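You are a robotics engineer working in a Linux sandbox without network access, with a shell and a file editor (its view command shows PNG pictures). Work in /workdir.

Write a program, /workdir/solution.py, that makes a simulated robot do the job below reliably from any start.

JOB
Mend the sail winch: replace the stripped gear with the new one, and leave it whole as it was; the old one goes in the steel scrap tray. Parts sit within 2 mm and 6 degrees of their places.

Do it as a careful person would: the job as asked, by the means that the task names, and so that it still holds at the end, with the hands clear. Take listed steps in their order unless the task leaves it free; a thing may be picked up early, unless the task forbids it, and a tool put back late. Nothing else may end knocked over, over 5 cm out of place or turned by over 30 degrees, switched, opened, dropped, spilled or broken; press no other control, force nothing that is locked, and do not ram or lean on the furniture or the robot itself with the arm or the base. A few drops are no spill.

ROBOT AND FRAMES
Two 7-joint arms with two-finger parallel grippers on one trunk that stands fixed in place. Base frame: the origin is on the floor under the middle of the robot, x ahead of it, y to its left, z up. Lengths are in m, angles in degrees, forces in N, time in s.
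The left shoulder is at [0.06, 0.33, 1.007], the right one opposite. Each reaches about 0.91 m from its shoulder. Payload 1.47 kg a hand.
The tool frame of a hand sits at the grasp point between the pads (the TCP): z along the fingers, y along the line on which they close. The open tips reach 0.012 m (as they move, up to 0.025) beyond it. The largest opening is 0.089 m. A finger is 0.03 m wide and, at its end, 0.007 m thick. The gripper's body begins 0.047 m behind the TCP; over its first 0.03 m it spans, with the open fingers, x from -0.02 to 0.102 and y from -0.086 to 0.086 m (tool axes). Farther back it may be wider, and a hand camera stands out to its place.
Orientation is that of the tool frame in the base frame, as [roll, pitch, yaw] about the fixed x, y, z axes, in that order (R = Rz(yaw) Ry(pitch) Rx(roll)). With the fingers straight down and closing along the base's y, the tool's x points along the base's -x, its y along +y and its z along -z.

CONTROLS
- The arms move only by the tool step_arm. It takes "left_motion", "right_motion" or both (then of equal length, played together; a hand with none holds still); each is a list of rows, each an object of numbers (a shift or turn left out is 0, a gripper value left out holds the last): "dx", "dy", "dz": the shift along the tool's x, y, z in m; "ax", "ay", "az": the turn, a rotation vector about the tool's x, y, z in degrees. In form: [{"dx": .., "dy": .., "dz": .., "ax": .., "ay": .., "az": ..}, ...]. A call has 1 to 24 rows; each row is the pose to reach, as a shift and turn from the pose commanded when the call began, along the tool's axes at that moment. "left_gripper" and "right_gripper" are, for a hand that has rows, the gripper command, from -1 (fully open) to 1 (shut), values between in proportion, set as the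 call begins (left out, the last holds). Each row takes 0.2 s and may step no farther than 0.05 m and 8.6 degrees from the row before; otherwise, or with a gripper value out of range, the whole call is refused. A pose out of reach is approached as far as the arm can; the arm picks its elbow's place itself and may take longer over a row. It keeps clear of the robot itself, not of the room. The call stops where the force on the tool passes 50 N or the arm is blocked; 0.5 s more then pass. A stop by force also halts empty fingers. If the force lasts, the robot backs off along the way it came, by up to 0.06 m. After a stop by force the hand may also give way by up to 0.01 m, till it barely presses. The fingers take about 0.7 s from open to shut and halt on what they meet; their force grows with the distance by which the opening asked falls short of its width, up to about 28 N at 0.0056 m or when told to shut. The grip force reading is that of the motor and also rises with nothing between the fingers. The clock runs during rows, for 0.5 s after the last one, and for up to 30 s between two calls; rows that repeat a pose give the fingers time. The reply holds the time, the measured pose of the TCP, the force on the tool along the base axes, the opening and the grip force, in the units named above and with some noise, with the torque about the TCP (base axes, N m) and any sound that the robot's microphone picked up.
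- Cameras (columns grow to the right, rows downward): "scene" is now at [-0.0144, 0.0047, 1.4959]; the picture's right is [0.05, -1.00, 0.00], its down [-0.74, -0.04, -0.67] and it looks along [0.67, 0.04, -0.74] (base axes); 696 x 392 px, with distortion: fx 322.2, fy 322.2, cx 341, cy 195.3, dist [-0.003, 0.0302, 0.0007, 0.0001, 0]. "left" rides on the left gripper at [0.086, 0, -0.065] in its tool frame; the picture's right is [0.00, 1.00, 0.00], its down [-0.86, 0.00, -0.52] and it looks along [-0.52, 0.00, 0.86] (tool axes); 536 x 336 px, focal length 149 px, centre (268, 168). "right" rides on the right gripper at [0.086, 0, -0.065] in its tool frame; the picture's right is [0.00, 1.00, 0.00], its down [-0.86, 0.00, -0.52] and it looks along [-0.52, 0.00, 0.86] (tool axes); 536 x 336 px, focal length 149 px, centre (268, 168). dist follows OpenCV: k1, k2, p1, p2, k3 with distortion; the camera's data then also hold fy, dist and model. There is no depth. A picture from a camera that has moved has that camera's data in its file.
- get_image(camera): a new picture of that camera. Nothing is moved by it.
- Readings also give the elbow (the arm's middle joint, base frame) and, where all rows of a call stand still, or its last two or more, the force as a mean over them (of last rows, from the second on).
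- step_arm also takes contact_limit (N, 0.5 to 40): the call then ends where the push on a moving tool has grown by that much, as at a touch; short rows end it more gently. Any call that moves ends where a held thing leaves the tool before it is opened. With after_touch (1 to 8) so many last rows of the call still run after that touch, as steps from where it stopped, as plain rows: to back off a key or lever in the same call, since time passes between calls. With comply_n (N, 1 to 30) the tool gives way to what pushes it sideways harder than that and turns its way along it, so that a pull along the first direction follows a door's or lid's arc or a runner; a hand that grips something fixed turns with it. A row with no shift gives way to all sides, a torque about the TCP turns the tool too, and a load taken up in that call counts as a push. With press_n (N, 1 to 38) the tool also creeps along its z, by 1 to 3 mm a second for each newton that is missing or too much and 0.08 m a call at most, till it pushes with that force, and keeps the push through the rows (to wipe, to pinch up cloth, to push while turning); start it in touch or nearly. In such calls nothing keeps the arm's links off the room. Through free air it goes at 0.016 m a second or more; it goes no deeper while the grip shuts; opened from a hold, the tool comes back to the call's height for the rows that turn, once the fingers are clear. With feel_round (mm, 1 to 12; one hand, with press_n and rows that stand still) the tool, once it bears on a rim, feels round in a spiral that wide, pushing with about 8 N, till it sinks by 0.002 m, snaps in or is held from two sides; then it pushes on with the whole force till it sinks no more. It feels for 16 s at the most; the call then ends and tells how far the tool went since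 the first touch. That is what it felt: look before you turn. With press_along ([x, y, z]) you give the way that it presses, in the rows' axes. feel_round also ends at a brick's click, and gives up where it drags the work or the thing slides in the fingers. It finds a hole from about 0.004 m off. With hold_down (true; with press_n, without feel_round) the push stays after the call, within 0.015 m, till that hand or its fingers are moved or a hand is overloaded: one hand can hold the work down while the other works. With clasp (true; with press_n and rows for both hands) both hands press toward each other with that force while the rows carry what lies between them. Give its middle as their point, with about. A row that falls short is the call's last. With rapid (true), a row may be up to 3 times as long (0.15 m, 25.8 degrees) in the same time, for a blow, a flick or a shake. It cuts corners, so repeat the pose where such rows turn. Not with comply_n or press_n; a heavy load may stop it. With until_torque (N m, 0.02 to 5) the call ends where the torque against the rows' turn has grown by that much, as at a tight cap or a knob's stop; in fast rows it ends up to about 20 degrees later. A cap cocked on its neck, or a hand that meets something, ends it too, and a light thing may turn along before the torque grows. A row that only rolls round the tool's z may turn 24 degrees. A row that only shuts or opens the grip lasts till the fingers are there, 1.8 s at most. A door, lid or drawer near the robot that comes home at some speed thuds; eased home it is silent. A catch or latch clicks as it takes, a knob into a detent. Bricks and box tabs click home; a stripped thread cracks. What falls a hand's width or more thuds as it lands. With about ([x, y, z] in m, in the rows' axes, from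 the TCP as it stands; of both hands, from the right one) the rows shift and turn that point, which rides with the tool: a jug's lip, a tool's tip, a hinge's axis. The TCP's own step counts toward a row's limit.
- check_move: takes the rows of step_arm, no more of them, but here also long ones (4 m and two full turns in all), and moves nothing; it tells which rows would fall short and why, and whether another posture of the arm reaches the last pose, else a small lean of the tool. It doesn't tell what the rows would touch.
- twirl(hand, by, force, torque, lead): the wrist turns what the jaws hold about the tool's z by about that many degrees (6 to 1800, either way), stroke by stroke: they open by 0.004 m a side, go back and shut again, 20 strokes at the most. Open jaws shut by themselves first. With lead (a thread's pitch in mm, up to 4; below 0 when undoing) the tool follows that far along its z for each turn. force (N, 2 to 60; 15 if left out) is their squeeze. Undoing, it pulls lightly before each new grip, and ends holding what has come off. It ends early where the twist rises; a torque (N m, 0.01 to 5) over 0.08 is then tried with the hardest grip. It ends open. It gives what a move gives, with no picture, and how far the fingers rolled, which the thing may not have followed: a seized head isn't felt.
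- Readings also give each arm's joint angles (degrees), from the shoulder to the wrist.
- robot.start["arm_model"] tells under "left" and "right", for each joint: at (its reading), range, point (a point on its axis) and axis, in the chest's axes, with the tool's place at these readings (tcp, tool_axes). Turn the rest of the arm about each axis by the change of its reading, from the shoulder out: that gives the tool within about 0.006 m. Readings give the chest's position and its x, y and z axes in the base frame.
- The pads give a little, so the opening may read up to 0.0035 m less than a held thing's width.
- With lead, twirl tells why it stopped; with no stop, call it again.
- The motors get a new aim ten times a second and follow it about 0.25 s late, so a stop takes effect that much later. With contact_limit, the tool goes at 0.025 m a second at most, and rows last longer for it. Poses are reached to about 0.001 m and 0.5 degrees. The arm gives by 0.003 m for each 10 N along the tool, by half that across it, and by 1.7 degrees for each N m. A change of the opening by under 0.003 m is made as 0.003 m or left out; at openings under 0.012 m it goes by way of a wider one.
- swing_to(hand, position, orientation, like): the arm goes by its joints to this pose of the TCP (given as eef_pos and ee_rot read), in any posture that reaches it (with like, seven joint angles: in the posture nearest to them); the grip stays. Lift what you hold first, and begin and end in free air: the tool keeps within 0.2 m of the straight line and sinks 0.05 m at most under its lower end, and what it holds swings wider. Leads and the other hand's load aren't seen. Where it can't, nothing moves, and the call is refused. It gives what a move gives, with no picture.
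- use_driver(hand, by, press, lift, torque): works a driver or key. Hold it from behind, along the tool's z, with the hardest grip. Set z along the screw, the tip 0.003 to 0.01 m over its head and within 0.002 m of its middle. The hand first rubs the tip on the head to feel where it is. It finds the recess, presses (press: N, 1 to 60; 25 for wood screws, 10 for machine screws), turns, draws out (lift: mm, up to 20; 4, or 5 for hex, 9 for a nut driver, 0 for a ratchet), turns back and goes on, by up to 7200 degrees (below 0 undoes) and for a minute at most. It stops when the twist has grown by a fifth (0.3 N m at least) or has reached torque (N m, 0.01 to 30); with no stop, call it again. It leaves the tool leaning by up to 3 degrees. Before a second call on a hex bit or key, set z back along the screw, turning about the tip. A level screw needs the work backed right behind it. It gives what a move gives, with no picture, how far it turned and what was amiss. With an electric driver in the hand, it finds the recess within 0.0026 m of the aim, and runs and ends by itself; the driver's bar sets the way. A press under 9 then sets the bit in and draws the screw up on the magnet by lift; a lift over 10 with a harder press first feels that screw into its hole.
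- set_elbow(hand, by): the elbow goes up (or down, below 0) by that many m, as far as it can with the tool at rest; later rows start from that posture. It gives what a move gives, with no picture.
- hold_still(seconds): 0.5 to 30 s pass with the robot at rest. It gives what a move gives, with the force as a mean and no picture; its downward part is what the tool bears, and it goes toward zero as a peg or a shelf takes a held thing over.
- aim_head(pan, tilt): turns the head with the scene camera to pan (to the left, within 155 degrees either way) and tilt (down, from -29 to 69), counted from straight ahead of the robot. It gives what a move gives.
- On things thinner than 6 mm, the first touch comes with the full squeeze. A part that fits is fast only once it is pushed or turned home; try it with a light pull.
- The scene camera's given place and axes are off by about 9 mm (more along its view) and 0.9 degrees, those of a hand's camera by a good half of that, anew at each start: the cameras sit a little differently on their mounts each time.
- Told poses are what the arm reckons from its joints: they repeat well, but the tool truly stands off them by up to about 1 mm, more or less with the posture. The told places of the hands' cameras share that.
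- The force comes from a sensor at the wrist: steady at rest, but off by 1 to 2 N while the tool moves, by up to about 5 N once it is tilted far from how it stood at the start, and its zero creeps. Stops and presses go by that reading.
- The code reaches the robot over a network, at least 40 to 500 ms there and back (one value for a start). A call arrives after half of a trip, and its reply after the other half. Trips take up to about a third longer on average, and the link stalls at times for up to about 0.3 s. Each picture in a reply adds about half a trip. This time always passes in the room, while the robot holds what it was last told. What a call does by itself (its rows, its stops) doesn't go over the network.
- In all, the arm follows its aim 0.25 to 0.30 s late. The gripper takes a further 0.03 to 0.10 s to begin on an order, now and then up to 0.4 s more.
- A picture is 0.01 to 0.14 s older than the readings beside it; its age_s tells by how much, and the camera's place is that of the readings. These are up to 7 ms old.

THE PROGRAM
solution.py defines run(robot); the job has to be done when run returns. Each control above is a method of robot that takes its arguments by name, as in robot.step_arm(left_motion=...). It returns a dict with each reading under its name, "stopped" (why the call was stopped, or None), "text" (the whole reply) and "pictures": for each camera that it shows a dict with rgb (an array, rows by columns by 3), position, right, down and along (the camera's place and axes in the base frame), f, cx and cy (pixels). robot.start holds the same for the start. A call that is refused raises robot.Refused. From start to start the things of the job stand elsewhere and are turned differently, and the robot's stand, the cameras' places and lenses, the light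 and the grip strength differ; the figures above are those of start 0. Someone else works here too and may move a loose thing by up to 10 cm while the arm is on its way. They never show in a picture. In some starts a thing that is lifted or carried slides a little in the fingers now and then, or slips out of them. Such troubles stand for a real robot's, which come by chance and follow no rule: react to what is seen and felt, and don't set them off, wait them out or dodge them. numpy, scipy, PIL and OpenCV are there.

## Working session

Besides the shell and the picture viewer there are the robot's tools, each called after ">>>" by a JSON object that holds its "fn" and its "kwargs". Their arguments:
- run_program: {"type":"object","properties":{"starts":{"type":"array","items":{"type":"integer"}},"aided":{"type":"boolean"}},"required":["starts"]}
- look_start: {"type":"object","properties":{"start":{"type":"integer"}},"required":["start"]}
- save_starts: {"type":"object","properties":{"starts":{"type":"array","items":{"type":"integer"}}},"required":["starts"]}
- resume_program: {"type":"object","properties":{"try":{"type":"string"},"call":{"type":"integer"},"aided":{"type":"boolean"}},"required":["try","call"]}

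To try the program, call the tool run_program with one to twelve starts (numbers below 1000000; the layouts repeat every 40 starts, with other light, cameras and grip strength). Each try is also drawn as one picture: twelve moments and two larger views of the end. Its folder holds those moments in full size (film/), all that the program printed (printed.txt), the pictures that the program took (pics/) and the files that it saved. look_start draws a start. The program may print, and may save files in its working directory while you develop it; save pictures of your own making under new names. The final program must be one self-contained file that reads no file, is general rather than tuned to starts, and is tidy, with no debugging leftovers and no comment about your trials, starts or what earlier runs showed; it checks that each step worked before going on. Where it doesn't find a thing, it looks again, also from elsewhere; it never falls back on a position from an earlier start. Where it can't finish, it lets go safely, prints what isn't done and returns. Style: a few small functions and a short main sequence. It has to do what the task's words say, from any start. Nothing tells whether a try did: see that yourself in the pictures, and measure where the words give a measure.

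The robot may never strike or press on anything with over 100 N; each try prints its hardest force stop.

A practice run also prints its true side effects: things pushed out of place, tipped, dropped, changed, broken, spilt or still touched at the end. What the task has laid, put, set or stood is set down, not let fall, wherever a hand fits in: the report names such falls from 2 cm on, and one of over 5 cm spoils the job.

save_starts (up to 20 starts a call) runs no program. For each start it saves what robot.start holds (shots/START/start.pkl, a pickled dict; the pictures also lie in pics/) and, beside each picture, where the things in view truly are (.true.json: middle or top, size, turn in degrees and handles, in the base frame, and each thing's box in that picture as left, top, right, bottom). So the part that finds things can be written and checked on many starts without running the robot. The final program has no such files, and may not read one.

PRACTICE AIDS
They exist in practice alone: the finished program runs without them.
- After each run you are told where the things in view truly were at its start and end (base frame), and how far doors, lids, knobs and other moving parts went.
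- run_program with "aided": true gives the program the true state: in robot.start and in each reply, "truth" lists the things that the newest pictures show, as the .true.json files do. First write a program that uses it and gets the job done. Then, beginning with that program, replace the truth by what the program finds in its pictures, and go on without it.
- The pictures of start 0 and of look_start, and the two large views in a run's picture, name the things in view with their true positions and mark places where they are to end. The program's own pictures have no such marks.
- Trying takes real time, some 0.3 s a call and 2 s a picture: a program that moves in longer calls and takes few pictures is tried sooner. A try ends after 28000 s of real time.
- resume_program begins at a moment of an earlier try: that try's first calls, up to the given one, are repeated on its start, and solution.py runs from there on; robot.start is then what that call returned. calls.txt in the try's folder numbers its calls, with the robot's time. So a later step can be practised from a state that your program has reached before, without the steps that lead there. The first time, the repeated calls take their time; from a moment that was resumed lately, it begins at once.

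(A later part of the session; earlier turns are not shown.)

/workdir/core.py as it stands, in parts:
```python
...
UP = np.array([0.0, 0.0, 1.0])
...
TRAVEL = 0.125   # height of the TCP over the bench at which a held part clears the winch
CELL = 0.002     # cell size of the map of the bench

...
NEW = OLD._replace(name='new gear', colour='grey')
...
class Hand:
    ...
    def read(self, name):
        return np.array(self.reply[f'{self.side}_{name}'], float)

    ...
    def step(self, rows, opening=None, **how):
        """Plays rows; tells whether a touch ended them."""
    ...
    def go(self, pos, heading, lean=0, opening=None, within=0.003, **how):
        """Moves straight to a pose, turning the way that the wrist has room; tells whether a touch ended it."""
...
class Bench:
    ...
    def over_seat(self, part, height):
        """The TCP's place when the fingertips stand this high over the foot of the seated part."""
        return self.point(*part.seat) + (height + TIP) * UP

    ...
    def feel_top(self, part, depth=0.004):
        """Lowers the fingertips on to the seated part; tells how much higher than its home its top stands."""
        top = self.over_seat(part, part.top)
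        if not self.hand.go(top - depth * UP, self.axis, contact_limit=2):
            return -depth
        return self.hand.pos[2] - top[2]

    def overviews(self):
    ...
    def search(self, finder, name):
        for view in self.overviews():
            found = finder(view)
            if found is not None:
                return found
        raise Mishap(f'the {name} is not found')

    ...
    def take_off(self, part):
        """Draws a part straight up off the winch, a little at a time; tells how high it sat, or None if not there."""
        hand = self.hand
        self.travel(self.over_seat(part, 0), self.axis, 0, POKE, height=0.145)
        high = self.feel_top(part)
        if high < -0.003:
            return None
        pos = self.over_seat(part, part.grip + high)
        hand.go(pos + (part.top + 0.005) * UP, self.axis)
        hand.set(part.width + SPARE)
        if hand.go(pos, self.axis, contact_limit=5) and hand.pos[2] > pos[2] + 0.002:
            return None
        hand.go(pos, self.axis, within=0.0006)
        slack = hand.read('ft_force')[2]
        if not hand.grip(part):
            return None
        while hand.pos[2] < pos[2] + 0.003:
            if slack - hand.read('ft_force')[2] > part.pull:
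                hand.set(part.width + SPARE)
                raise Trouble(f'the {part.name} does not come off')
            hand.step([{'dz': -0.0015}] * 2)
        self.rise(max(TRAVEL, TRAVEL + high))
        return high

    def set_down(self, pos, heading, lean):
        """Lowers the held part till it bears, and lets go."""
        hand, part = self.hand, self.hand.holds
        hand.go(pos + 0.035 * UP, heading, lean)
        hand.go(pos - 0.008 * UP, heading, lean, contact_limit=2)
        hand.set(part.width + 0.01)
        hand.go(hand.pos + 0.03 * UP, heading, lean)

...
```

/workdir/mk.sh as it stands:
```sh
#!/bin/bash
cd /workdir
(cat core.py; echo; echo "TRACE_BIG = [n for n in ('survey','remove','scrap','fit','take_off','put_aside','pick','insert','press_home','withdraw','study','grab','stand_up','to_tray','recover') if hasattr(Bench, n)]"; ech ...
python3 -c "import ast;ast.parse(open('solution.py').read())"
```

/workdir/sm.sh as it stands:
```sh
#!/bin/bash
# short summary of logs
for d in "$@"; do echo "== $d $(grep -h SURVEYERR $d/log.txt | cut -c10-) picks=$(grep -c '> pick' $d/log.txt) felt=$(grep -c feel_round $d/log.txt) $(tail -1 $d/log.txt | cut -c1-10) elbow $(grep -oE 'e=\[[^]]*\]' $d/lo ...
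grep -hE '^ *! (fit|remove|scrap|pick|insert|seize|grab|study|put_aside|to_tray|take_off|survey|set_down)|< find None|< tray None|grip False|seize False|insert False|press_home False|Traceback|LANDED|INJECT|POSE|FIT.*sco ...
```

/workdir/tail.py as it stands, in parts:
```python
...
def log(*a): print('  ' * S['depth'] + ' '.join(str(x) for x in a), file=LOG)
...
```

```bash
cd /workdir && grep -E 'SURVEYERR|feel_top|> take_off|> press_home|press_n|insert' runs/037_start207/log.txt | cut -c1-190; echo; python3 - <<'EOF'
import glob, re, numpy as np
rows = []
for f in sorted(glob.glob('runs/0*/log.txt')):
    if int(f[5:8]) < 18: continue
    t = open(f).read()
    e = re.search(r'SURVEYERR \[([^\]]*)\]', t)
    old = re.search(r'> take_off \(stripped gear\).*?feel_top (\S+)', t, re.S)
    cov = re.search(r'> take_off \(cover\).*?feel_top (\S+)', t, re.S)
    ph = re.search(r'> press_home \(new gear\)(.*?)< press_home (\w+)', t, re.S)
    if e and old and ph:
        v = [float(x) for x in re.findall(r'feel_top (\S+)', ph.group(1))]
        rows.append((f[5:-8], float(e.group(1).split()[2]), 1000*float(cov.group(1)), 1000*float(old.group(1)), 1000*v[0], 1000*v[-1], ph.group(2)))
a = np.array([r[1:6] for r in rows]); print(len(a)); print('cols: survey z err, cover, old, new first, new last')
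print('mean', a.mean(0).round(2)); print('sd', a.std(0).round(2)); print('min', a.min(0)); print('max', a.max(0))
print('new-old', (a[:,4]-a[:,2]).mean().round(2), (a[:,4]-a[:,2]).std().round(2), (a[:,4]-a[:,2]).min().round(2), (a[:,4]-a[:,2]).max().round(2))
print([r for r in rows if r[-1] != 'True' or abs(r[5]) > 0.45])
EOF
```

```text
  < feel_top -0.0036 t=24 p=[ 21.5  -0.1 107.4] h=-0.1 l=0.0 w=0.0136 F=[ 0.6 -0.8  0.7] e=[-0.18  1.12]
SURVEYERR [-0.5 -0.5 -0.3] -0.05
  > take_off (drum)
    < feel_top 0.0002 t=34 p=[ 21.6  -0.1 111.2] h=0.0 l=-0.0 w=0.0136 F=[ 0.5 -0.9  1.1] e=[-0.18  1.13]
  > take_off (cover)
    < feel_top 0.0002 t=64 p=[ 0.3  0.6 95.7] h=0.0 l=0.1 w=0.0136 F=[ 0.7 -0.2  0.7] e=[-0.18  1.13]
  > take_off (stripped gear)
    < feel_top 0.0003 t=95 p=[ 3.4  0.6 86.8] h=0.0 l=0.4 w=0.0136 F=[ 0.1 -0.5  0.3] e=[-0.18  1.13]
  > insert (new gear, 89.9513)
  < insert True t=140 p=[ 3.4  0.1 80.8] h=0.0 l=-0.1 w=0.0228 F=[0.1 0.1 0.5] e=[-0.18  1.13]
  > press_home (new gear)
    < feel_top 0.0002 t=144 p=[ 2.7  0.2 86.7] h=0.0 l=-0.1 w=0.0136 F=[ 0.4 -0.3  0.9] e=[-0.18  1.13]
    < feel_top 0.0005 t=147 p=[ 2.7  0.1 87. ] h=0.1 l=-0.1 w=0.0136 F=[ 0.4 -0.5  0.6] e=[-0.18  1.13]
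  > insert (cover, 89.9513)
  < insert True t=177 p=[ 0.2  0.2 80.3] h=-0.4 l=0.1 w=0.0360 F=[ 0.1 -0.3  0.5] e=[-0.18  1.13]
  > press_home (cover)
    < feel_top 0.0015 t=182 p=[ 0.8  0.3 97. ] h=0.1 l=0.1 w=0.0140 F=[-0.3 -0.5  0.2] e=[-0.19  1.14]
    . {'press_n': 8, 'comply_n': 2}   t=183 p=[ 0.9 -0.2 96.6] h=0.2 l=0.1 w=0.0140 F=[-2.  -1.1  7.7] e=[-0.19  1.14]
    . {'press_n': 14, 'comply_n': 2}   t=185 p=[ 0.9 -0.4 96.4] h=0.2 l=-0.1 w=0.0140 F=[-0.6  0.1 12.9] e=[-0.19  1.14]
    . {'press_n': 20, 'comply_n': 2} heard: snap  t=187 p=[ 1.1 -0.2 95.2] h=0.2 l=-0.1 w=0.0144 F=[-2.4 -0.8 19.3] e=[-0.19  1.14]
    < feel_top 0.0002 t=191 p=[ 0.3 -0.  95.7] h=0.3 l=0.1 w=0.0140 F=[ 0.1 -0.7  0.7] e=[-0.19  1.14]
  > insert (drum, 89.9513)
    . {'press_n': 4, 'feel_round': 4} the right tool went since the first touch: [-0.0006, 0.0, -0.0057] stopped in row 3 (right hand): it sank and bears again, or is held from two sides; th
  < insert True t=217 p=[ 21.2   0.3 100.3] h=0.2 l=0.1 w=0.0379 F=[-0.5  0.6  0.5] e=[-0.19  1.14]
  > press_home (drum)
    < feel_top 0.0015 t=222 p=[ 21.1  -0.7 112.5] h=-0.3 l=0.0 w=0.0140 F=[0.2 0.  0.6] e=[-0.19  1.14]
    . {'press_n': 8, 'comply_n': 2}   t=224 p=[ 21.3  -0.6 112.3] h=-0.3 l=0.1 w=0.0140 F=[-1.  -1.   7.7] e=[-0.19  1.14]
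    . {'press_n': 14, 'comply_n': 2}   t=225 p=[ 21.2  -0.5 112.2] h=-0.2 l=0.2 w=0.0140 F=[-1.9 -0.5 13.6] e=[-0.19  1.14]
    . {'press_n': 20, 'comply_n': 2} heard: snap  t=227 p=[ 21.2  -0.4 111. ] h=-0.2 l=-0.1 w=0.0140 F=[-2.3 -1.8 19.7] e=[-0.19  1.14]
    < feel_top 0.0003 t=231 p=[ 21.   -0.  111.3] h=-0.2 l=-0.2 w=0.0140 F=[ 0.1 -0.2  1.5] e=[-0.19  1.14]

84
cols: survey z err, cover, old, new first, new last
mean [-0.16 -0.07  0.14  0.14  0.15]
sd [0.41 0.14 0.15 0.18 0.16]
min [-1.8 -0.4 -0.2 -0.2 -0.2]
max [0.8 0.4 0.5 0.9 0.6]
new-old 0.01 0.16 -0.4 0.4
[('027_start126', 0.2, -0.1, 0.2, 0.9, 0.6, 'True'), ('037_start207', -0.3, 0.2, 0.3, 0.2, 0.5, 'True')]
```

View /workdir/runs/036_start207/film.png

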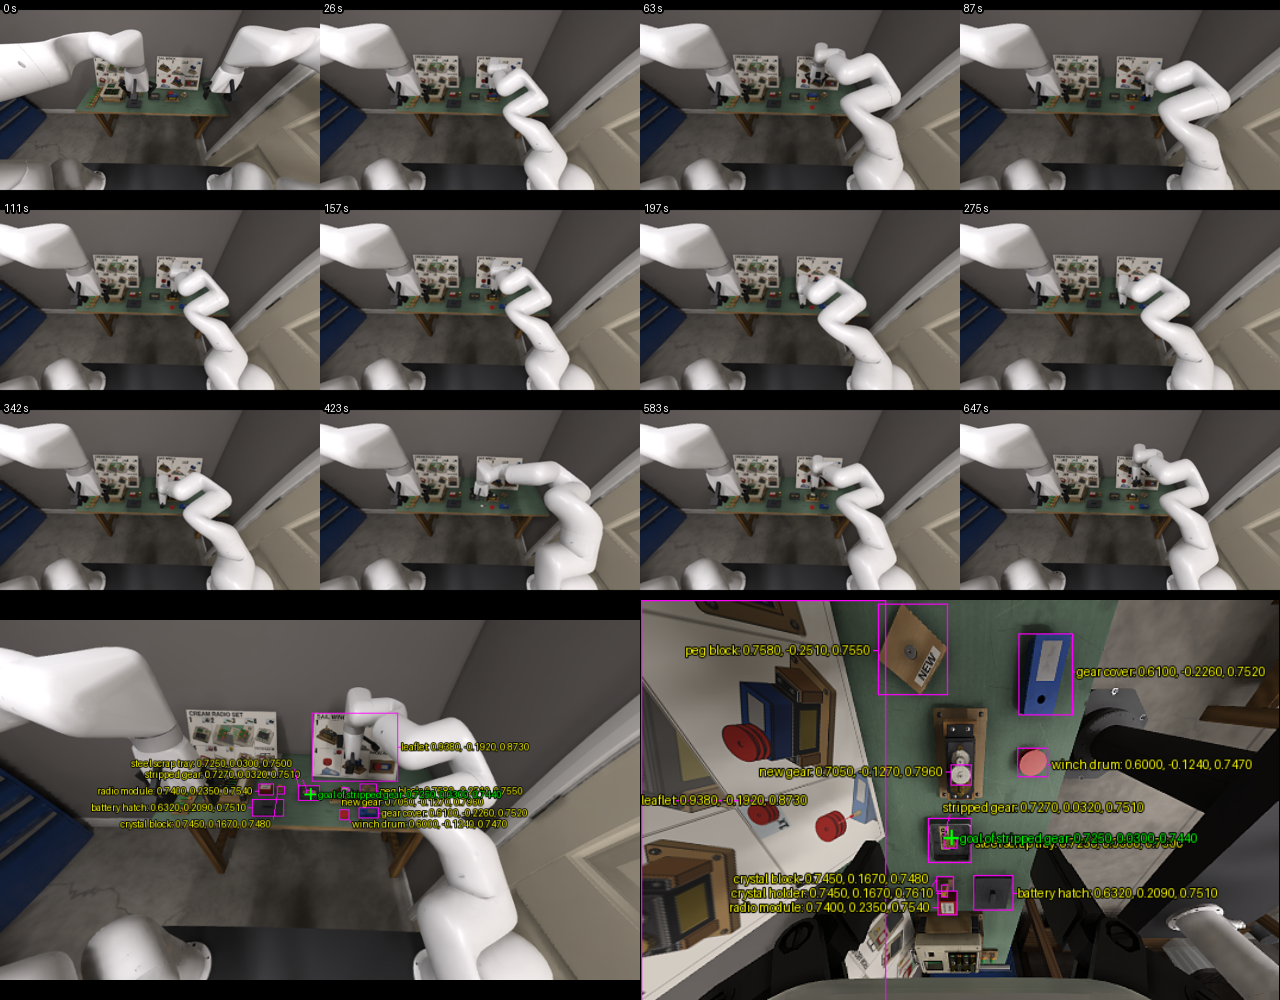

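```bash
cd /workdir && ls runs/036_start207 | head; paste <(sed -n '1,125p' runs/036_start207/calls.txt | cut -c1-26) <(sed -n '1,125p' runs/037_start207/calls.txt | cut -c1-26) | awk 'NR>=16 && NR<=28 || NR>=68 && NR<=78 || NR>=104' ; cat > solution.py <<'EOF'
def run(robot):
    print(robot.start['time'], robot.start['right_eef_pos'], robot.start['right_ft_force'], robot.start['right_gripper_width'], robot.start['stopped'])
EOF
```

```text
calls.txt
film
film.png
pics
printed.txt
solution.py
16 23.6 s step_arm	16 21.5 s step_arm
17 25.9 s step_arm	17 23.9 s step_arm
18 26.9 s step_arm	18 24.9 s step_arm
19 29.9 s step_arm	19 28.1 s step_arm
20 29.9 s get_image	20 28.1 s get_image
21 32.9 s step_arm	21 31.4 s step_arm
22 35.3 s step_arm	22 33.7 s step_arm
23 36.2 s step_arm	23 34.5 s step_arm
24 37.8 s step_arm	24 36.1 s step_arm
25 39.1 s step_arm	25 37.4 s step_arm
26 39.9 s step_arm	26 38.2 s step_arm
27 40.7 s step_arm	27 39.6 s step_arm
28 41.5 s step_arm	28 40.6 s step_arm
68 98.2 s step_arm	68 98.8 s step_arm
69 98.3 s get_image	69 99.6 s step_arm
70 102.2 s step_arm	70 100.4 s step_arm
71 105.5 s step_arm	71 102.0 s step_arm
72 106.2 s step_arm	72 102.9 s step_arm
73 107.6 s step_arm	73 103.9 s step_arm
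74 108.9 s step_arm	74 104.9 s step_arm
75 109.8 s step_arm	75 108.1 s step_arm
76 110.6 s step_arm	76 108.9 s step_arm
77 111.4 s step_arm	77 109.0 s get_image
78 112.2 s step_arm	78 110.2 s step_arm
104 144.3 s step_arm	104 141.4 s step_arm
105 144.3 s get_image	105 142.2 s step_arm
106 146.3 s step_arm	106 142.9 s step_arm
107 147.1 s step_arm	107 144.5 s step_arm
108 148.5 s step_arm	108 145.4 s step_arm
109 150.3 s step_arm	109 146.9 s step_arm
110 151.4 s step_arm	110 147.9 s step_arm
111 153.0 s step_arm	111 150.9 s step_arm
112 154.0 s step_arm	112 150.9 s get_image
113 154.8 s step_arm	113 154.2 s step_arm
114 155.5 s step_arm	114 154.2 s get_image
115 156.8 s step_arm	115 157.3 s step_arm
116 161.0 s step_arm	116 157.4 s get_image
117 162.4 s step_arm	117 158.2 s step_arm
118 163.2 s step_arm	118 158.2 s get_image
119 163.9 s step_arm	119 160.1 s step_arm
120 165.5 s step_arm	120 160.9 s step_arm
121 166.4 s step_arm	121 161.7 s step_arm
122 168.1 s step_arm	122 163.2 s step_arm
123 169.1 s step_arm	123 164.8 s step_arm
124 172.3 s step_arm	124 165.6 s step_arm
125 172.4 s get_image	125 167.0 s step_arm
```

>>> {"fn": "resume_program", "kwargs": {"try": "036_start207", "call": 17}}

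```text
start 207: the program ran to its end; ended at 26 s after 0 calls; force stops 0; side effects: none; picture: runs/038_start207/film.png
truly, at the start (base frame, m): new gear middle [0.757, -0.251, 0.767], turned -129.0 degrees; gear cover middle [0.705, -0.13, 0.798], turned -90.0 degrees; winch drum middle [0.705, -0.109, 0.818], turned -90.0 degrees; steel scrap tray top [0.725, 0.03, 0.744], turned -90.0 degrees; battery hatch middle [0.632, 0.209, 0.751], turned -90.0 degrees
truly, at the end (base frame, m): new gear middle [0.757, -0.251, 0.767], turned -129.0 degrees; gear cover middle [0.705, -0.13, 0.798], turned -90.0 degrees; winch drum middle [0.705, -0.109, 0.818], turned -90.0 degrees; steel scrap tray top [0.725, 0.03, 0.744], turned -90.0 degrees; steel scrap tray middle [0.725, 0.03, 0.75], turned -90.0 degrees; peg block middle [0.757, -0.251, 0.755], turned -129.0 degrees; leaflet middle [0.938, -0.192, 0.873], turned -93.0 degrees; crystal holder middle [0.745, 0.167, 0.761], turned -90.0 degrees; crystal block middle [0.745, 0.167, 0.748], turned -90.0 degrees; battery hatch middle [0.632, 0.209, 0.751], turned -90.0 degrees; radio module middle [0.74, 0.235, 0.754], turned -90.0 degrees
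25.9 [0.7055, -0.1092, 0.8525] [0.3, -0.2, 0.3] 0.0136 stopped in row 2 (right hand): the force on the tool changed by as much as was asked; the commanded pose now lies on the row's line, as far along as the tool got
```

>>> {"fn": "resume_program", "kwargs": {"try": "036_start207", "call": 22}}

```text
start 207: the program ran to its end; ended at 35 s after 0 calls; force stops 0; side effects: sw drum is still touched; picture: runs/039_start207/film.png
truly, at the start (base frame, m): new gear middle [0.757, -0.251, 0.767], turned -129.0 degrees; gear cover middle [0.705, -0.13, 0.798], turned -90.0 degrees; winch drum middle [0.705, -0.109, 0.818], turned -90.0 degrees; steel scrap tray top [0.725, 0.03, 0.744], turned -90.0 degrees; battery hatch middle [0.632, 0.209, 0.751], turned -90.0 degrees
truly, at the end (base frame, m): new gear middle [0.757, -0.251, 0.767], turned -129.0 degrees; gear cover middle [0.705, -0.13, 0.798], turned -90.0 degrees; winch drum middle [0.705, -0.109, 0.818], turned -90.0 degrees; steel scrap tray top [0.725, 0.03, 0.744], turned -90.0 degrees; steel scrap tray middle [0.725, 0.03, 0.75], turned -90.0 degrees; peg block middle [0.757, -0.251, 0.755], turned -129.0 degrees; leaflet middle [0.938, -0.192, 0.873], turned -93.0 degrees; crystal holder middle [0.745, 0.167, 0.761], turned -90.0 degrees; crystal block middle [0.745, 0.167, 0.748], turned -90.0 degrees; battery hatch middle [0.632, 0.209, 0.751], turned -90.0 degrees; radio module middle [0.74, 0.235, 0.754], turned -90.0 degrees
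35.3 [0.7056, -0.1096, 0.851] [0.5, -0.3, 0.9] 0.014 stopped in row 2 (right hand): the force on the tool changed by as much as was asked; the commanded pose now lies on the row's line, as far along as the tool got
```

>>> {"fn": "resume_program", "kwargs": {"try": "036_start207", "call": 71}}

```text
start 207: the program ran to its end; ended at 107 s after 0 calls; force stops 0; side effects: sw gear old is still touched; picture: runs/040_start207/film.png
truly, at the start (base frame, m): new gear middle [0.757, -0.251, 0.767], turned -129.0 degrees; gear cover middle [0.705, -0.13, 0.798], turned -90.0 degrees; winch drum middle [0.705, -0.109, 0.818], turned -90.0 degrees; steel scrap tray top [0.725, 0.03, 0.744], turned -90.0 degrees; battery hatch middle [0.632, 0.209, 0.751], turned -90.0 degrees
truly, at the end (base frame, m): new gear middle [0.757, -0.251, 0.767], turned -129.0 degrees; gear cover middle [0.61, -0.226, 0.752], turned -90.0 degrees; winch drum middle [0.6, -0.124, 0.747], turned -90.0 degrees; stripped gear middle [0.705, -0.127, 0.796], turned -89.0 degrees; steel scrap tray top [0.725, 0.03, 0.744], turned -90.0 degrees; peg block middle [0.757, -0.251, 0.755], turned -129.0 degrees; steel scrap tray middle [0.725, 0.03, 0.75], turned -90.0 degrees; leaflet middle [0.938, -0.192, 0.873], turned -93.0 degrees; crystal holder middle [0.745, 0.167, 0.761], turned -90.0 degrees; crystal block middle [0.745, 0.167, 0.748], turned -90.0 degrees; battery hatch middle [0.632, 0.209, 0.751], turned -90.0 degrees; radio module middle [0.74, 0.235, 0.754], turned -90.0 degrees
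106.6 [0.7057, -0.1268, 0.8266] [0.2, 0.2, 0.9] 0.0136 stopped in row 3 (right hand): the force on the tool changed by as much as was asked; the commanded pose now lies on the row's line, as far along as the tool got
```

>>> {"fn": "resume_program", "kwargs": {"try": "036_start207", "call": 122}}

```text
start 207: the program ran to its end; ended at 180 s after 0 calls; force stops 0; side effects: none; picture: runs/041_start207/film.png
truly, at the start (base frame, m): new gear middle [0.757, -0.251, 0.767], turned -129.0 degrees; gear cover middle [0.705, -0.13, 0.798], turned -90.0 degrees; winch drum middle [0.705, -0.109, 0.818], turned -90.0 degrees; steel scrap tray top [0.725, 0.03, 0.744], turned -90.0 degrees; battery hatch middle [0.632, 0.209, 0.751], turned -90.0 degrees
truly, at the end (base frame, m): new gear middle [0.757, -0.251, 0.767], turned -130.0 degrees; gear cover middle [0.61, -0.226, 0.752], turned -90.0 degrees; winch drum middle [0.6, -0.124, 0.747], turned -90.0 degrees; stripped gear middle [0.726, 0.032, 0.751], turned 19.0 degrees; steel scrap tray top [0.725, 0.03, 0.744], turned -90.0 degrees; peg block middle [0.757, -0.25, 0.755], turned -129.0 degrees; steel scrap tray middle [0.725, 0.03, 0.75], turned -90.0 degrees; leaflet middle [0.938, -0.192, 0.873], turned -93.0 degrees; crystal holder middle [0.745, 0.167, 0.761], turned -90.0 degrees; crystal block middle [0.745, 0.167, 0.748], turned -90.0 degrees; battery hatch middle [0.632, 0.209, 0.751], turned -90.0 degrees; radio module middle [0.74, 0.235, 0.754], turned -90.0 degrees
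179.7 [0.7043, -0.1287, 0.8248] [0.1, -0.4, -0.3] 0.014 None
```

```bash
cd /workdir && python3 - <<'EOF'
s = open('core.py').read()
def rep(a, b):
    global s
    assert s.count(a) == 1, a
    s = s.replace(a, b)
rep('''        """Lowers the fingertips on to the seated part; tells how much higher than its home its top stands."""
        top = self.over_seat(part, part.top)
        if not self.hand.go(top - depth * UP, self.axis, contact_limit=2):
            return -depth
        return self.hand.pos[2] - top[2]
''', '''        """Touches the seated part till two touches agree; tells how much higher than its home its top stands."""
        hand, top, heights = self.hand, self.over_seat(part, part.top), []
        while len(heights) < 2 or len(heights) < 5 and np.ptp(heights[-2:]) > 0.0004:
            if heights:
                hand.go(np.r_[top[:2], hand.pos[2] + 0.01], self.axis)
            if not hand.go(top - depth * UP, self.axis, contact_limit=2):
                return -depth
            heights.append(hand.pos[2] - top[2])
        return np.mean(heights[-2:])
''')
rep('''        high = self.feel_top(part)
        for force in (4,) if part is NEW else (8, 14, 20, 28, 38):
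            if hand.snapped or high < 0.0004:
                break
            hand.step([{}] * 6, press_n=force, comply_n=2)
        hand.go(over, self.axis)
        return abs(self.feel_top(part)) < (0.0015 if hand.snapped else 0.0007)
''', '''        if self.feel_top(part) < ABSENT:
            return False
        for force in (4,) if part is NEW else (8, 14, 20, 28, 38):
            if not hand.snapped:
                hand.step([{}] * 6, press_n=force, comply_n=2)
        hand.go(over, self.axis)
        return ABSENT < self.feel_top(part) < (0.0012 if hand.snapped or part is NEW else 0.0005)
''')
rep("        if high < -0.003:\n            return None\n", "        if high < ABSENT:\n            return None\n")
rep("CELL = 0.002 ", "ABSENT = -0.003  # fingertips that get this far past a part's top have not met it\nCELL = 0.002 ")
rep('''        hand.go(pos - 0.008 * UP, heading, lean, contact_limit=2)
''', '''        for _ in range(2):
            if hand.pos[2] > pos[2] + 0.003:
                hand.go(pos - 0.008 * UP, heading, lean, contact_limit=2)
''')
open('core.py', 'w').write(s)
EOF
awk 'length>120 {print FILENAME": "FNR}' core.py; ./mk.sh
```

```text
(no output)
```

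>>> {"fn": "run_program", "kwargs": {"starts": [207,126,127,100,105,113,136,128], "aided": true}}

```text
start 207: the program ran to its end; ended at 275 s after 202 calls; force stops 0; side effects: none; picture: runs/042_start207/film.png
truly, at the start (base frame, m): new gear middle [0.757, -0.251, 0.767], turned -129.0 degrees; gear cover middle [0.705, -0.13, 0.798], turned -90.0 degrees; winch drum middle [0.705, -0.109, 0.818], turned -90.0 degrees; steel scrap tray top [0.725, 0.03, 0.744], turned -90.0 degrees; battery hatch middle [0.632, 0.209, 0.751], turned -90.0 degrees
truly, at the end (base frame, m): gear cover middle [0.705, -0.13, 0.798], turned -90.0 degrees; winch drum middle [0.705, -0.109, 0.818], turned -87.0 degrees; stripped gear middle [0.727, 0.029, 0.751], turned 2.0 degrees; steel scrap tray top [0.725, 0.03, 0.744], turned -90.0 degrees; peg block middle [0.758, -0.251, 0.755], turned -129.0 degrees; steel scrap tray middle [0.725, 0.03, 0.75], turned -90.0 degrees; leaflet middle [0.938, -0.192, 0.873], turned -93.0 degrees; crystal holder middle [0.745, 0.167, 0.761], turned -90.0 degrees; crystal block middle [0.745, 0.167, 0.748], turned -90.0 degrees; battery hatch middle [0.632, 0.209, 0.751], turned -90.0 degrees; radio module middle [0.74, 0.235, 0.754], turned -90.0 degrees

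start 126: the program ran to its end; ended at 314 s after 204 calls; force stops 0; side effects: none; picture: runs/042_start126/film.png
truly, at the start (base frame, m): new gear middle [0.653, -0.311, 0.767], turned -123.0 degrees; gear cover middle [0.705, -0.13, 0.798], turned -90.0 degrees; winch drum middle [0.705, -0.109, 0.818], turned -90.0 degrees; steel scrap tray top [0.725, 0.03, 0.744], turned -90.0 degrees; peg block middle [0.653, -0.311, 0.755], turned -123.0 degrees
truly, at the end (base frame, m): new gear middle [0.705, -0.127, 0.796], turned -133.0 degrees; gear cover middle [0.705, -0.13, 0.798], turned -90.0 degrees; winch drum middle [0.705, -0.109, 0.818], turned -91.0 degrees; stripped gear middle [0.726, 0.029, 0.751], turned 17.0 degrees; steel scrap tray top [0.726, 0.03, 0.744], turned -90.0 degrees; leaflet middle [0.909, -0.125, 0.873], turned -85.0 degrees; steel scrap tray middle [0.726, 0.03, 0.75], turned -90.0 degrees; peg block middle [0.654, -0.312, 0.755], turned -123.0 degrees; crystal holder middle [0.745, 0.167, 0.761], turned -90.0 degrees; crystal block middle [0.745, 0.167, 0.748], turned -90.0 degrees; battery hatch middle [0.632, 0.209, 0.751], turned -90.0 degrees; radio module middle [0.74, 0.235, 0.754], turned -90.0 degrees

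start 127: the program ran to its end; ended at 689 s after 367 calls; force stops 0; side effects: none; picture: runs/042_start127/film.png
truly, at the start (base frame, m): new gear middle [0.757, -0.251, 0.767], turned -129.0 degrees; gear cover middle [0.705, -0.13, 0.798], turned -90.0 degrees; winch drum middle [0.705, -0.109, 0.818], turned -90.0 degrees; steel scrap tray top [0.725, 0.03, 0.744], turned -90.0 degrees; battery hatch middle [0.632, 0.209, 0.751], turned -90.0 degrees
truly, at the end (base frame, m): gear cover middle [0.705, -0.13, 0.798], turned -90.0 degrees; winch drum middle [0.705, -0.109, 0.818], turned -154.0 degrees; stripped gear middle [0.728, 0.032, 0.751], turned 22.0 degrees; steel scrap tray top [0.725, 0.03, 0.744], turned -90.0 degrees; peg block middle [0.758, -0.251, 0.755], turned -129.0 degrees; steel scrap tray middle [0.725, 0.03, 0.75], turned -90.0 degrees; leaflet middle [0.938, -0.192, 0.873], turned -93.0 degrees; crystal holder middle [0.745, 0.167, 0.761], turned -90.0 degrees; crystal block middle [0.745, 0.167, 0.748], turned -90.0 degrees; battery hatch middle [0.632, 0.209, 0.751], turned -90.0 degrees; radio module middle [0.74, 0.235, 0.754], turned -90.0 degrees

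start 100: the program ran to its end; ended at 299 s after 213 calls; force stops 0; side effects: none; picture: runs/042_start100/film.png
truly, at the start (base frame, m): new gear middle [0.676, -0.22, 0.767], turned -73.0 degrees; gear cover middle [0.655, -0.03, 0.798], turned -90.0 degrees; winch drum middle [0.655, -0.009, 0.818], turned -90.0 degrees; steel scrap tray top [0.667, 0.089, 0.744], turned 171.0 degrees; peg block middle [0.676, -0.22, 0.755], turned -73.0 degrees
truly, at the end (base frame, m): new gear middle [0.655, -0.027, 0.796], turned -74.0 degrees; gear cover middle [0.655, -0.03, 0.798], turned -90.0 degrees; winch drum middle [0.655, -0.009, 0.818], turned -90.0 degrees; stripped gear middle [0.669, 0.091, 0.751], turned 40.0 degrees; steel scrap tray top [0.667, 0.089, 0.744], turned 171.0 degrees; steel scrap tray middle [0.667, 0.089, 0.75], turned 171.0 degrees; peg block middle [0.677, -0.22, 0.755], turned -73.0 degrees; leaflet middle [0.872, -0.109, 0.873], turned -96.0 degrees; crystal holder middle [0.695, 0.267, 0.761], turned -90.0 degrees; crystal block middle [0.695, 0.267, 0.748], turned -90.0 degrees; battery hatch middle [0.582, 0.309, 0.751], turned -90.0 degrees; radio module middle [0.69, 0.335, 0.754], turned -90.0 degrees

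start 105: the program ran to its end; ended at 280 s after 205 calls; force stops 0; side effects: none; picture: runs/042_start105/film.png
truly, at the start (base frame, m): new gear middle [0.577, -0.214, 0.767], turned -94.0 degrees; gear cover middle [0.655, -0.03, 0.798], turned -90.0 degrees; winch drum middle [0.655, -0.009, 0.818], turned -90.0 degrees; steel scrap tray top [0.675, 0.13, 0.744], turned -90.0 degrees; peg block middle [0.577, -0.214, 0.755], turned -94.0 degrees; battery hatch middle [0.582, 0.309, 0.751], turned -90.0 degrees
truly, at the end (base frame, m): new gear middle [0.655, -0.027, 0.796], turned -95.0 degrees; gear cover middle [0.655, -0.03, 0.798], turned -90.0 degrees; winch drum middle [0.655, -0.009, 0.818], turned -117.0 degrees; stripped gear middle [0.676, 0.134, 0.751], turned 30.0 degrees; steel scrap tray top [0.675, 0.13, 0.744], turned -90.0 degrees; steel scrap tray middle [0.675, 0.13, 0.75], turned -90.0 degrees; peg block middle [0.576, -0.213, 0.755], turned -94.0 degrees; leaflet middle [0.895, -0.122, 0.873], turned -90.0 degrees; crystal holder middle [0.695, 0.267, 0.761], turned -90.0 degrees; crystal block middle [0.695, 0.267, 0.748], turned -90.0 degrees; battery hatch middle [0.582, 0.309, 0.751], turned -90.0 degrees; radio module middle [0.69, 0.335, 0.754], turned -90.0 degrees

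start 113: the program ran to its end; ended at 307 s after 212 calls; force stops 0; side effects: none; picture: runs/042_start113/film.png
truly, at the start (base frame, m): new gear middle [0.592, -0.373, 0.767], turned -114.0 degrees; gear cover middle [0.655, -0.23, 0.798], turned -90.0 degrees; winch drum middle [0.655, -0.209, 0.818], turned -90.0 degrees; steel scrap tray top [0.571, -0.234, 0.744], turned -97.0 degrees; battery hatch middle [0.582, 0.109, 0.751], turned -90.0 degrees; crystal holder middle [0.695, 0.067, 0.761], turned -90.0 degrees; peg block middle [0.592, -0.373, 0.755], turned -114.0 degrees; crystal block middle [0.695, 0.067, 0.748], turned -90.0 degrees; radio module middle [0.69, 0.135, 0.754], turned -90.0 degrees; steel scrap tray middle [0.571, -0.234, 0.75], turned -97.0 degrees
truly, at the end (base frame, m): new gear middle [0.655, -0.227, 0.796], turned -114.0 degrees; gear cover middle [0.655, -0.23, 0.798], turned -90.0 degrees; winch drum middle [0.655, -0.209, 0.818], turned -90.0 degrees; stripped gear middle [0.571, -0.235, 0.751], turned 165.0 degrees; steel scrap tray top [0.571, -0.234, 0.744], turned -97.0 degrees; steel scrap tray middle [0.571, -0.234, 0.75], turned -97.0 degrees; peg block middle [0.593, -0.373, 0.755], turned -115.0 degrees; leaflet middle [0.84, -0.328, 0.873], turned -87.0 degrees; crystal holder middle [0.695, 0.067, 0.761], turned -90.0 degrees; crystal block middle [0.695, 0.067, 0.748], turned -90.0 degrees; battery hatch middle [0.582, 0.109, 0.751], turned -90.0 degrees; radio module middle [0.69, 0.135, 0.754], turned -90.0 degrees

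start 136: the program ran to its end; ended at 278 s after 203 calls; force stops 0; side effects: none; picture: runs/042_start136/film.png
truly, at the start (base frame, m): new gear middle [0.572, -0.178, 0.767], turned -80.0 degrees; gear cover middle [0.655, -0.13, 0.798], turned -90.0 degrees; winch drum middle [0.655, -0.109, 0.818], turned -90.0 degrees; steel scrap tray top [0.675, 0.03, 0.744], turned -90.0 degrees; battery hatch middle [0.582, 0.209, 0.751], turned -90.0 degrees; crystal holder middle [0.695, 0.167, 0.761], turned -90.0 degrees; steel scrap tray middle [0.675, 0.03, 0.75], turned -90.0 degrees; crystal block middle [0.695, 0.167, 0.748], turned -90.0 degrees; radio module middle [0.69, 0.235, 0.754], turned -90.0 degrees; peg block middle [0.572, -0.178, 0.755], turned -80.0 degrees
truly, at the end (base frame, m): new gear middle [0.655, -0.127, 0.796], turned -126.0 degrees; gear cover middle [0.655, -0.13, 0.798], turned -90.0 degrees; winch drum middle [0.655, -0.109, 0.818], turned -90.0 degrees; stripped gear middle [0.676, 0.03, 0.751], turned -60.0 degrees; steel scrap tray top [0.675, 0.03, 0.744], turned -90.0 degrees; peg block middle [0.572, -0.178, 0.755], turned -80.0 degrees; steel scrap tray middle [0.675, 0.03, 0.75], turned -90.0 degrees; leaflet middle [0.863, -0.148, 0.873], turned -95.0 degrees; crystal holder middle [0.695, 0.167, 0.761], turned -90.0 degrees; crystal block middle [0.695, 0.167, 0.748], turned -90.0 degrees; battery hatch middle [0.582, 0.209, 0.751], turned -90.0 degrees; radio module middle [0.69, 0.235, 0.754], turned -90.0 degrees

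start 128: the program ran to its end; ended at 484 s after 329 calls; force stops 0; side effects: none; picture: runs/042_start128/film.png
truly, at the start (base frame, m): new gear middle [0.648, 0.279, 0.767], turned -17.0 degrees; gear cover middle [0.52, 0.406, 0.798], turned -45.0 degrees; winch drum middle [0.505, 0.421, 0.818], turned -45.0 degrees; steel scrap tray top [0.439, 0.489, 0.744], turned -121.0 degrees; steel scrap tray middle [0.439, 0.489, 0.75], turned -121.0 degrees; crystal holder middle [0.338, 0.645, 0.761], turned -45.0 degrees; leaflet middle [0.722, 0.496, 0.873], turned -47.0 degrees; crystal block middle [0.338, 0.645, 0.748], turned -45.0 degrees; battery hatch middle [0.229, 0.595, 0.751], turned -45.0 degrees; radio module middle [0.287, 0.689, 0.754], turned -45.0 degrees; peg block middle [0.648, 0.279, 0.755], turned -17.0 degrees
truly, at the end (base frame, m): gear cover middle [0.52, 0.406, 0.798], turned -45.0 degrees; winch drum middle [0.505, 0.421, 0.818], turned -162.0 degrees; stripped gear middle [0.438, 0.488, 0.751], turned 105.0 degrees; steel scrap tray top [0.439, 0.489, 0.744], turned -121.0 degrees; door middle [0.369, -0.44, 0.999], turned to 0.0 degrees (shut 0.0, open 100.0); steel scrap tray middle [0.439, 0.489, 0.75], turned -121.0 degrees; peg block middle [0.648, 0.279, 0.755], turned -17.0 degrees; leaflet middle [0.722, 0.496, 0.873], turned -47.0 degrees; crystal holder middle [0.338, 0.645, 0.761], turned -45.0 degrees; crystal block middle [0.338, 0.645, 0.748], turned -45.0 degrees; battery hatch middle [0.229, 0.595, 0.751], turned -45.0 degrees; radio module middle [0.287, 0.689, 0.754], turned -45.0 degrees
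truly, parts that move: door turns from 0 (shut) to 100 (open) degrees: 0 at the start, 0 to 0 on the way, 0 at the end
```

```bash
cd /workdir && N=12 ./sm.sh runs/042_start* | cut -c1-150; for d in runs/042_start*; do echo $d $(grep -oE 'feel_top \S+' $d/log.txt | awk '{printf "%.1f ", $2*1000}') snaps=$(grep -c snap $d/log.txt); done
```

```text
== runs/042_start100  [ 0.1 -0.7 -0.6] -0.09 picks=3 felt=2 END t=299  elbow -0.27 -0.17
 < find None 
== runs/042_start105  [-0.   0.4 -0.2] -0.03 picks=3 felt=1 END t=280  elbow -0.25 -0.15
== runs/042_start113  [ 1.1 -0.3  0.2] 0.46 picks=3 felt=2 END t=307  elbow -0.43 -0.26
== runs/042_start126  [0.7 0.2 0.2] 0.12 picks=3 felt=2 END t=314  elbow -0.22 -0.11
== runs/042_start127  [ 0.  -0.4  0.3] -0.10 picks=4 felt=4 END t=689  elbow -0.33 -0.11
 < insert False t=345 p=[ 21.1 0.3 105. ]
 ! put_aside slip t=348 p=[ 75.8 80.8 124.7]
 LANDED drum 25 ([100.0, 130.0, 7.0], 'tilt', 180, 'yaw', 134)
 POSE [100. 129. 8.] tilt 178 ('true', [100.0, 130.0, 7.0], 180)
 LANDED drum 31 ([4.0, 102.0, 7.0], 'tilt', 180, 'yaw', -45)
 POSE [ 4. 102. 8.] tilt 178 ('true', [4.0, 102.0, 7.0], 180)
 POSE [-91. 102. 19.] tilt 93 ('true', [-90.0, 102.0, 19.0], 90)
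 POSE [ 32. 110. 8.] tilt 2 ('true', [32.0, 110.0, 7.0], 0)
== runs/042_start128  [-0.1  0.4 -0.3] -0.23 picks=4 felt=2 END t=484  elbow 0.14 0.45
 < find None 
 ! insert slip t=262 p=[ 21.8 0.2 123.7]
 LANDED drum 26 ([9.0, 98.0, 7.0], 'tilt', 180, 'yaw', -39)
 POSE [ 9. 98. 9.] tilt 177 ('true', [9.0, 98.0, 7.0], 180)
 POSE [-137. 97. 20.] tilt 96 ('true', [-136.0, 97.0, 19.0], 90)
 POSE [-230. 93. 9.] tilt 3 ('true', [-229.0, 92.0, 7.0], 0)
== runs/042_start136  [-0.1 -0.3 -0.4] -0.08 picks=3 felt=1 END t=278  elbow -0.23 -0.11
== runs/042_start207  [-0.5 -0.7 -0.3] -0.02 picks=3 felt=1 END t=275  elbow -0.25 -0.13
 < find None 
runs/042_start100 -11.6 0.1 0.1 0.3 0.3 0.3 1.1 -0.0 1.2 0.0 snaps=2
runs/042_start105 -2.5 0.1 -0.0 0.3 0.1 0.3 1.2 0.1 1.3 0.1 snaps=2
runs/042_start113 -7.2 0.1 -0.1 0.1 0.1 0.1 1.1 0.1 1.3 0.0 snaps=2
runs/042_start126 1.9 0.0 -0.1 0.3 0.2 0.2 0.3 0.1 1.4 0.3 snaps=2
runs/042_start127 2.7 -0.2 -0.2 -0.1 -0.2 0.1 1.0 -0.3 -4.0 -4.0 0.8 -0.2 snaps=2
runs/042_start128 10.4 0.1 -0.0 0.0 0.2 0.2 1.4 0.0 -4.0 1.1 -0.1 snaps=2
runs/042_start136 4.0 0.1 -0.1 0.3 0.1 0.3 1.3 -0.1 1.3 -0.1 snaps=2
runs/042_start207 -3.4 0.3 0.2 0.4 0.4 0.4 1.3 0.3 1.5 0.2 snaps=2
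```

```bash
cd /workdir && grep -B22 -A2 'insert False' runs/042_start127/log.txt | cut -c1-330; echo; grep -h feel_round runs/042_start*/log.txt | sed -e 's/.*first touch: //' -e 's/the commanded.*t=/ t=/' | cut -c1-170
```

```text
    look 21
    < find ([ 0.5953 -0.1311  0.7403], 269.0411) 
        err [0.9 3.7 0.3] 179.0 tilt 0
    < plan ([ 0.5953 -0.1311  0.7688], 89.8974, 0) 
    look 22
    < find ([ 0.5997 -0.1315  0.7403], 196.7036) 
        err [ 0.5 -0.7  0.3] 106.7 tilt 0
    < plan ([ 0.5997 -0.1315  0.7688], 89.8974, 0) 
    look 23
    < find ([ 0.5999 -0.1315  0.7403], 267.6492) 
        err [ 0.5 -0.9  0.3] 177.6 tilt 0
    < plan ([ 0.5999 -0.1315  0.7688], 89.8974, 0) 
    look 24
    < find ([ 0.5998 -0.1312  0.7403], 269.1416) 
        err [ 0.8 -0.8  0.3] 179.1 tilt 0
    < plan ([ 0.5998 -0.1312  0.7688], 89.8974, 0) 
      < grip True t=332 p=[ -1.  105.9  28.6] h=-0.2 l=0.1 w=0.0381 F=[-0.2 -0.3 -0.4] e=[-0.14  1.18]
    < seize True t=334 p=[ -1.3 105.9  53.7] h=0.3 l=0.0 w=0.0381 F=[-0.2 -0.4 -0.7] e=[-0.15  1.19]
  < pick 89.8974 t=334 p=[ -1.3 105.9  53.7] h=0.3 l=0.0 w=0.0381 F=[-0.2 -0.4 -0.7] e=[-0.15  1.19]
  > insert (drum, 89.8974)
    . {'contact_limit': 3}  touch t=342 p=[ 21.2  -0.2 109.6] h=0.0 l=0.3 w=0.0375 F=[ 0.2 -0.5 -0.7] e=[-0.18  1.13]
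    . {'press_n': 4, 'feel_round': 4} the right tool went since the first touch: [-0.0003, -0.0002, -0.0052] stopped in row 3 (right hand): it sank and bears again, or is held from two sides; the commanded pose is now the measure t=345 p=[ 21.1   0.3 105. ] h=0.0 l=0.5 w=0.0375 F=[ 0.  -0.4  0.6] e=[-0.18  1.13]
  < insert False t=345 p=[ 21.1   0.3 105. ] h=0.0 l=0.5 w=0.0375 F=[ 0.  -0.4  0.6] e=[-0.18  1.13]
  > put_aside ()
    < free_spot [ 0.6036 -0.0398  0.7403] 

[-0.001, -0.0005, -0.0164] stopped in row 3 (right hand): it sank and bears again, or is held from two sides;  t=168 p=[ 2.3  1.3 81.2] h=-0.0 l=0.1 w=0.0225 F=[-0.5  0.1
[-0.0013, -0.001, -0.0065] stopped in row 3 (right hand): it sank and bears again, or is held from two sides;  t=271 p=[ 19.7   0.7 100.2] h=-0.0 l=0.2 w=0.0380 F=[-0.4  
[0.0003, 0.0001, -0.0001] stopped in row 3 (right hand): it sank and bears again, or is held from two sides;  t=170 p=[ 2.6 -0.4 81.5] h=-0.3 l=0.0 w=0.0229 F=[-0.4 -1.2 
[-0.001, -0.0014, -0.0173] stopped in row 3 (right hand): it sank and bears again, or is held from two sides;  t=184 p=[ 2.6  0.6 81. ] h=0.0 l=-0.3 w=0.0227 F=[ 0.1 -0.2
[-0.0008, -0.001, -0.0057] stopped in row 3 (right hand): it sank and bears again, or is held from two sides;  t=276 p=[ 20.6   0.7 100.5] h=0.1 l=0.1 w=0.0381 F=[-0.3 -0
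[-0.0008, 0.0, -0.0161] stopped in row 3 (right hand): it sank and bears again, or is held from two sides;  t=184 p=[ 3.8  0.6 81. ] h=0.4 l=0.3 w=0.0222 F=[ 0.1 -0.2  0.
[-0.0007, 0.0008, 0.0] stopped in row 3 (right hand): it sank and bears again, or is held from two sides;  t=241 p=[ 0.8  0.8 80.6] h=0.3 l=-0.5 w=0.0359 F=[ 0.6 -0.4  0.
[-0.0005, 0.0, 0.0] stopped in row 3 (right hand): it sank and bears again, or is held from two sides;  t=215 p=[ 3.4  0.4 81.3] h=0.0 l=0.0 w=0.0227 F=[-0.1 -0.1  0.9] e
[-0.0006, 0.0004, -0.0001]  t=288 p=[ 0.4  0.4 80.6] h=-0.1 l=-0.3 w=0.0361 F=[ 4.9 -0.6  1.2] e=[-0.17  1.12]
[-0.0003, -0.0002, -0.0052] stopped in row 3 (right hand): it sank and bears again, or is held from two sides;  t=345 p=[ 21.1   0.3 105. ] h=0.0 l=0.5 w=0.0375 F=[ 0.  -
[-0.0005, 0.0, -0.0055] stopped in row 3 (right hand): it sank and bears again, or is held from two sides;  t=650 p=[ 21.1   0.1 100.5] h=0.0 l=-0.0 w=0.0381 F=[-0.5 -0.1
[-0.0003, -0.0003, 0.0] stopped in row 3 (left hand): it sank and bears again, or is held from two sides;  t=170 p=[ 2.8  0.2 81. ] h=0.1 l=-0.2 w=0.0227 F=[1.7 0.4 0.4] 
[-0.0012, -0.0002, 0.0003] stopped in row 3 (left hand): it sank and bears again, or is held from two sides;  t=219 p=[ 0.6  0.5 84.7] h=-0.3 l=-0.0 w=0.0360 F=[1. 0. 1.]
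[-0.0008, -0.0004, -0.0095] stopped in row 3 (right hand): it sank and bears again, or is held from two sides;  t=206 p=[ 0.5  0.3 81.1] h=-0.0 l=-0.0 w=0.0361 F=[0.  0. 
[-0.0006, 0.0003, -0.0058] stopped in row 3 (right hand): it sank and bears again, or is held from two sides;  t=251 p=[ 22.    0.6 100.1] h=0.2 l=0.4 w=0.0379 F=[0.3 1.4
```

```bash
cd /workdir && cp core.py core_v5.py && cp core.py solution.py && python3 -c "import ast;ast.parse(open('solution.py').read())" && grep -cE 'truth|pickle|INJECT' solution.py; md5sum solution.py core.py
```

```text
0
44078e346db6ef5195e0ef580f6ac56b  solution.py
44078e346db6ef5195e0ef580f6ac56b  core.py
```

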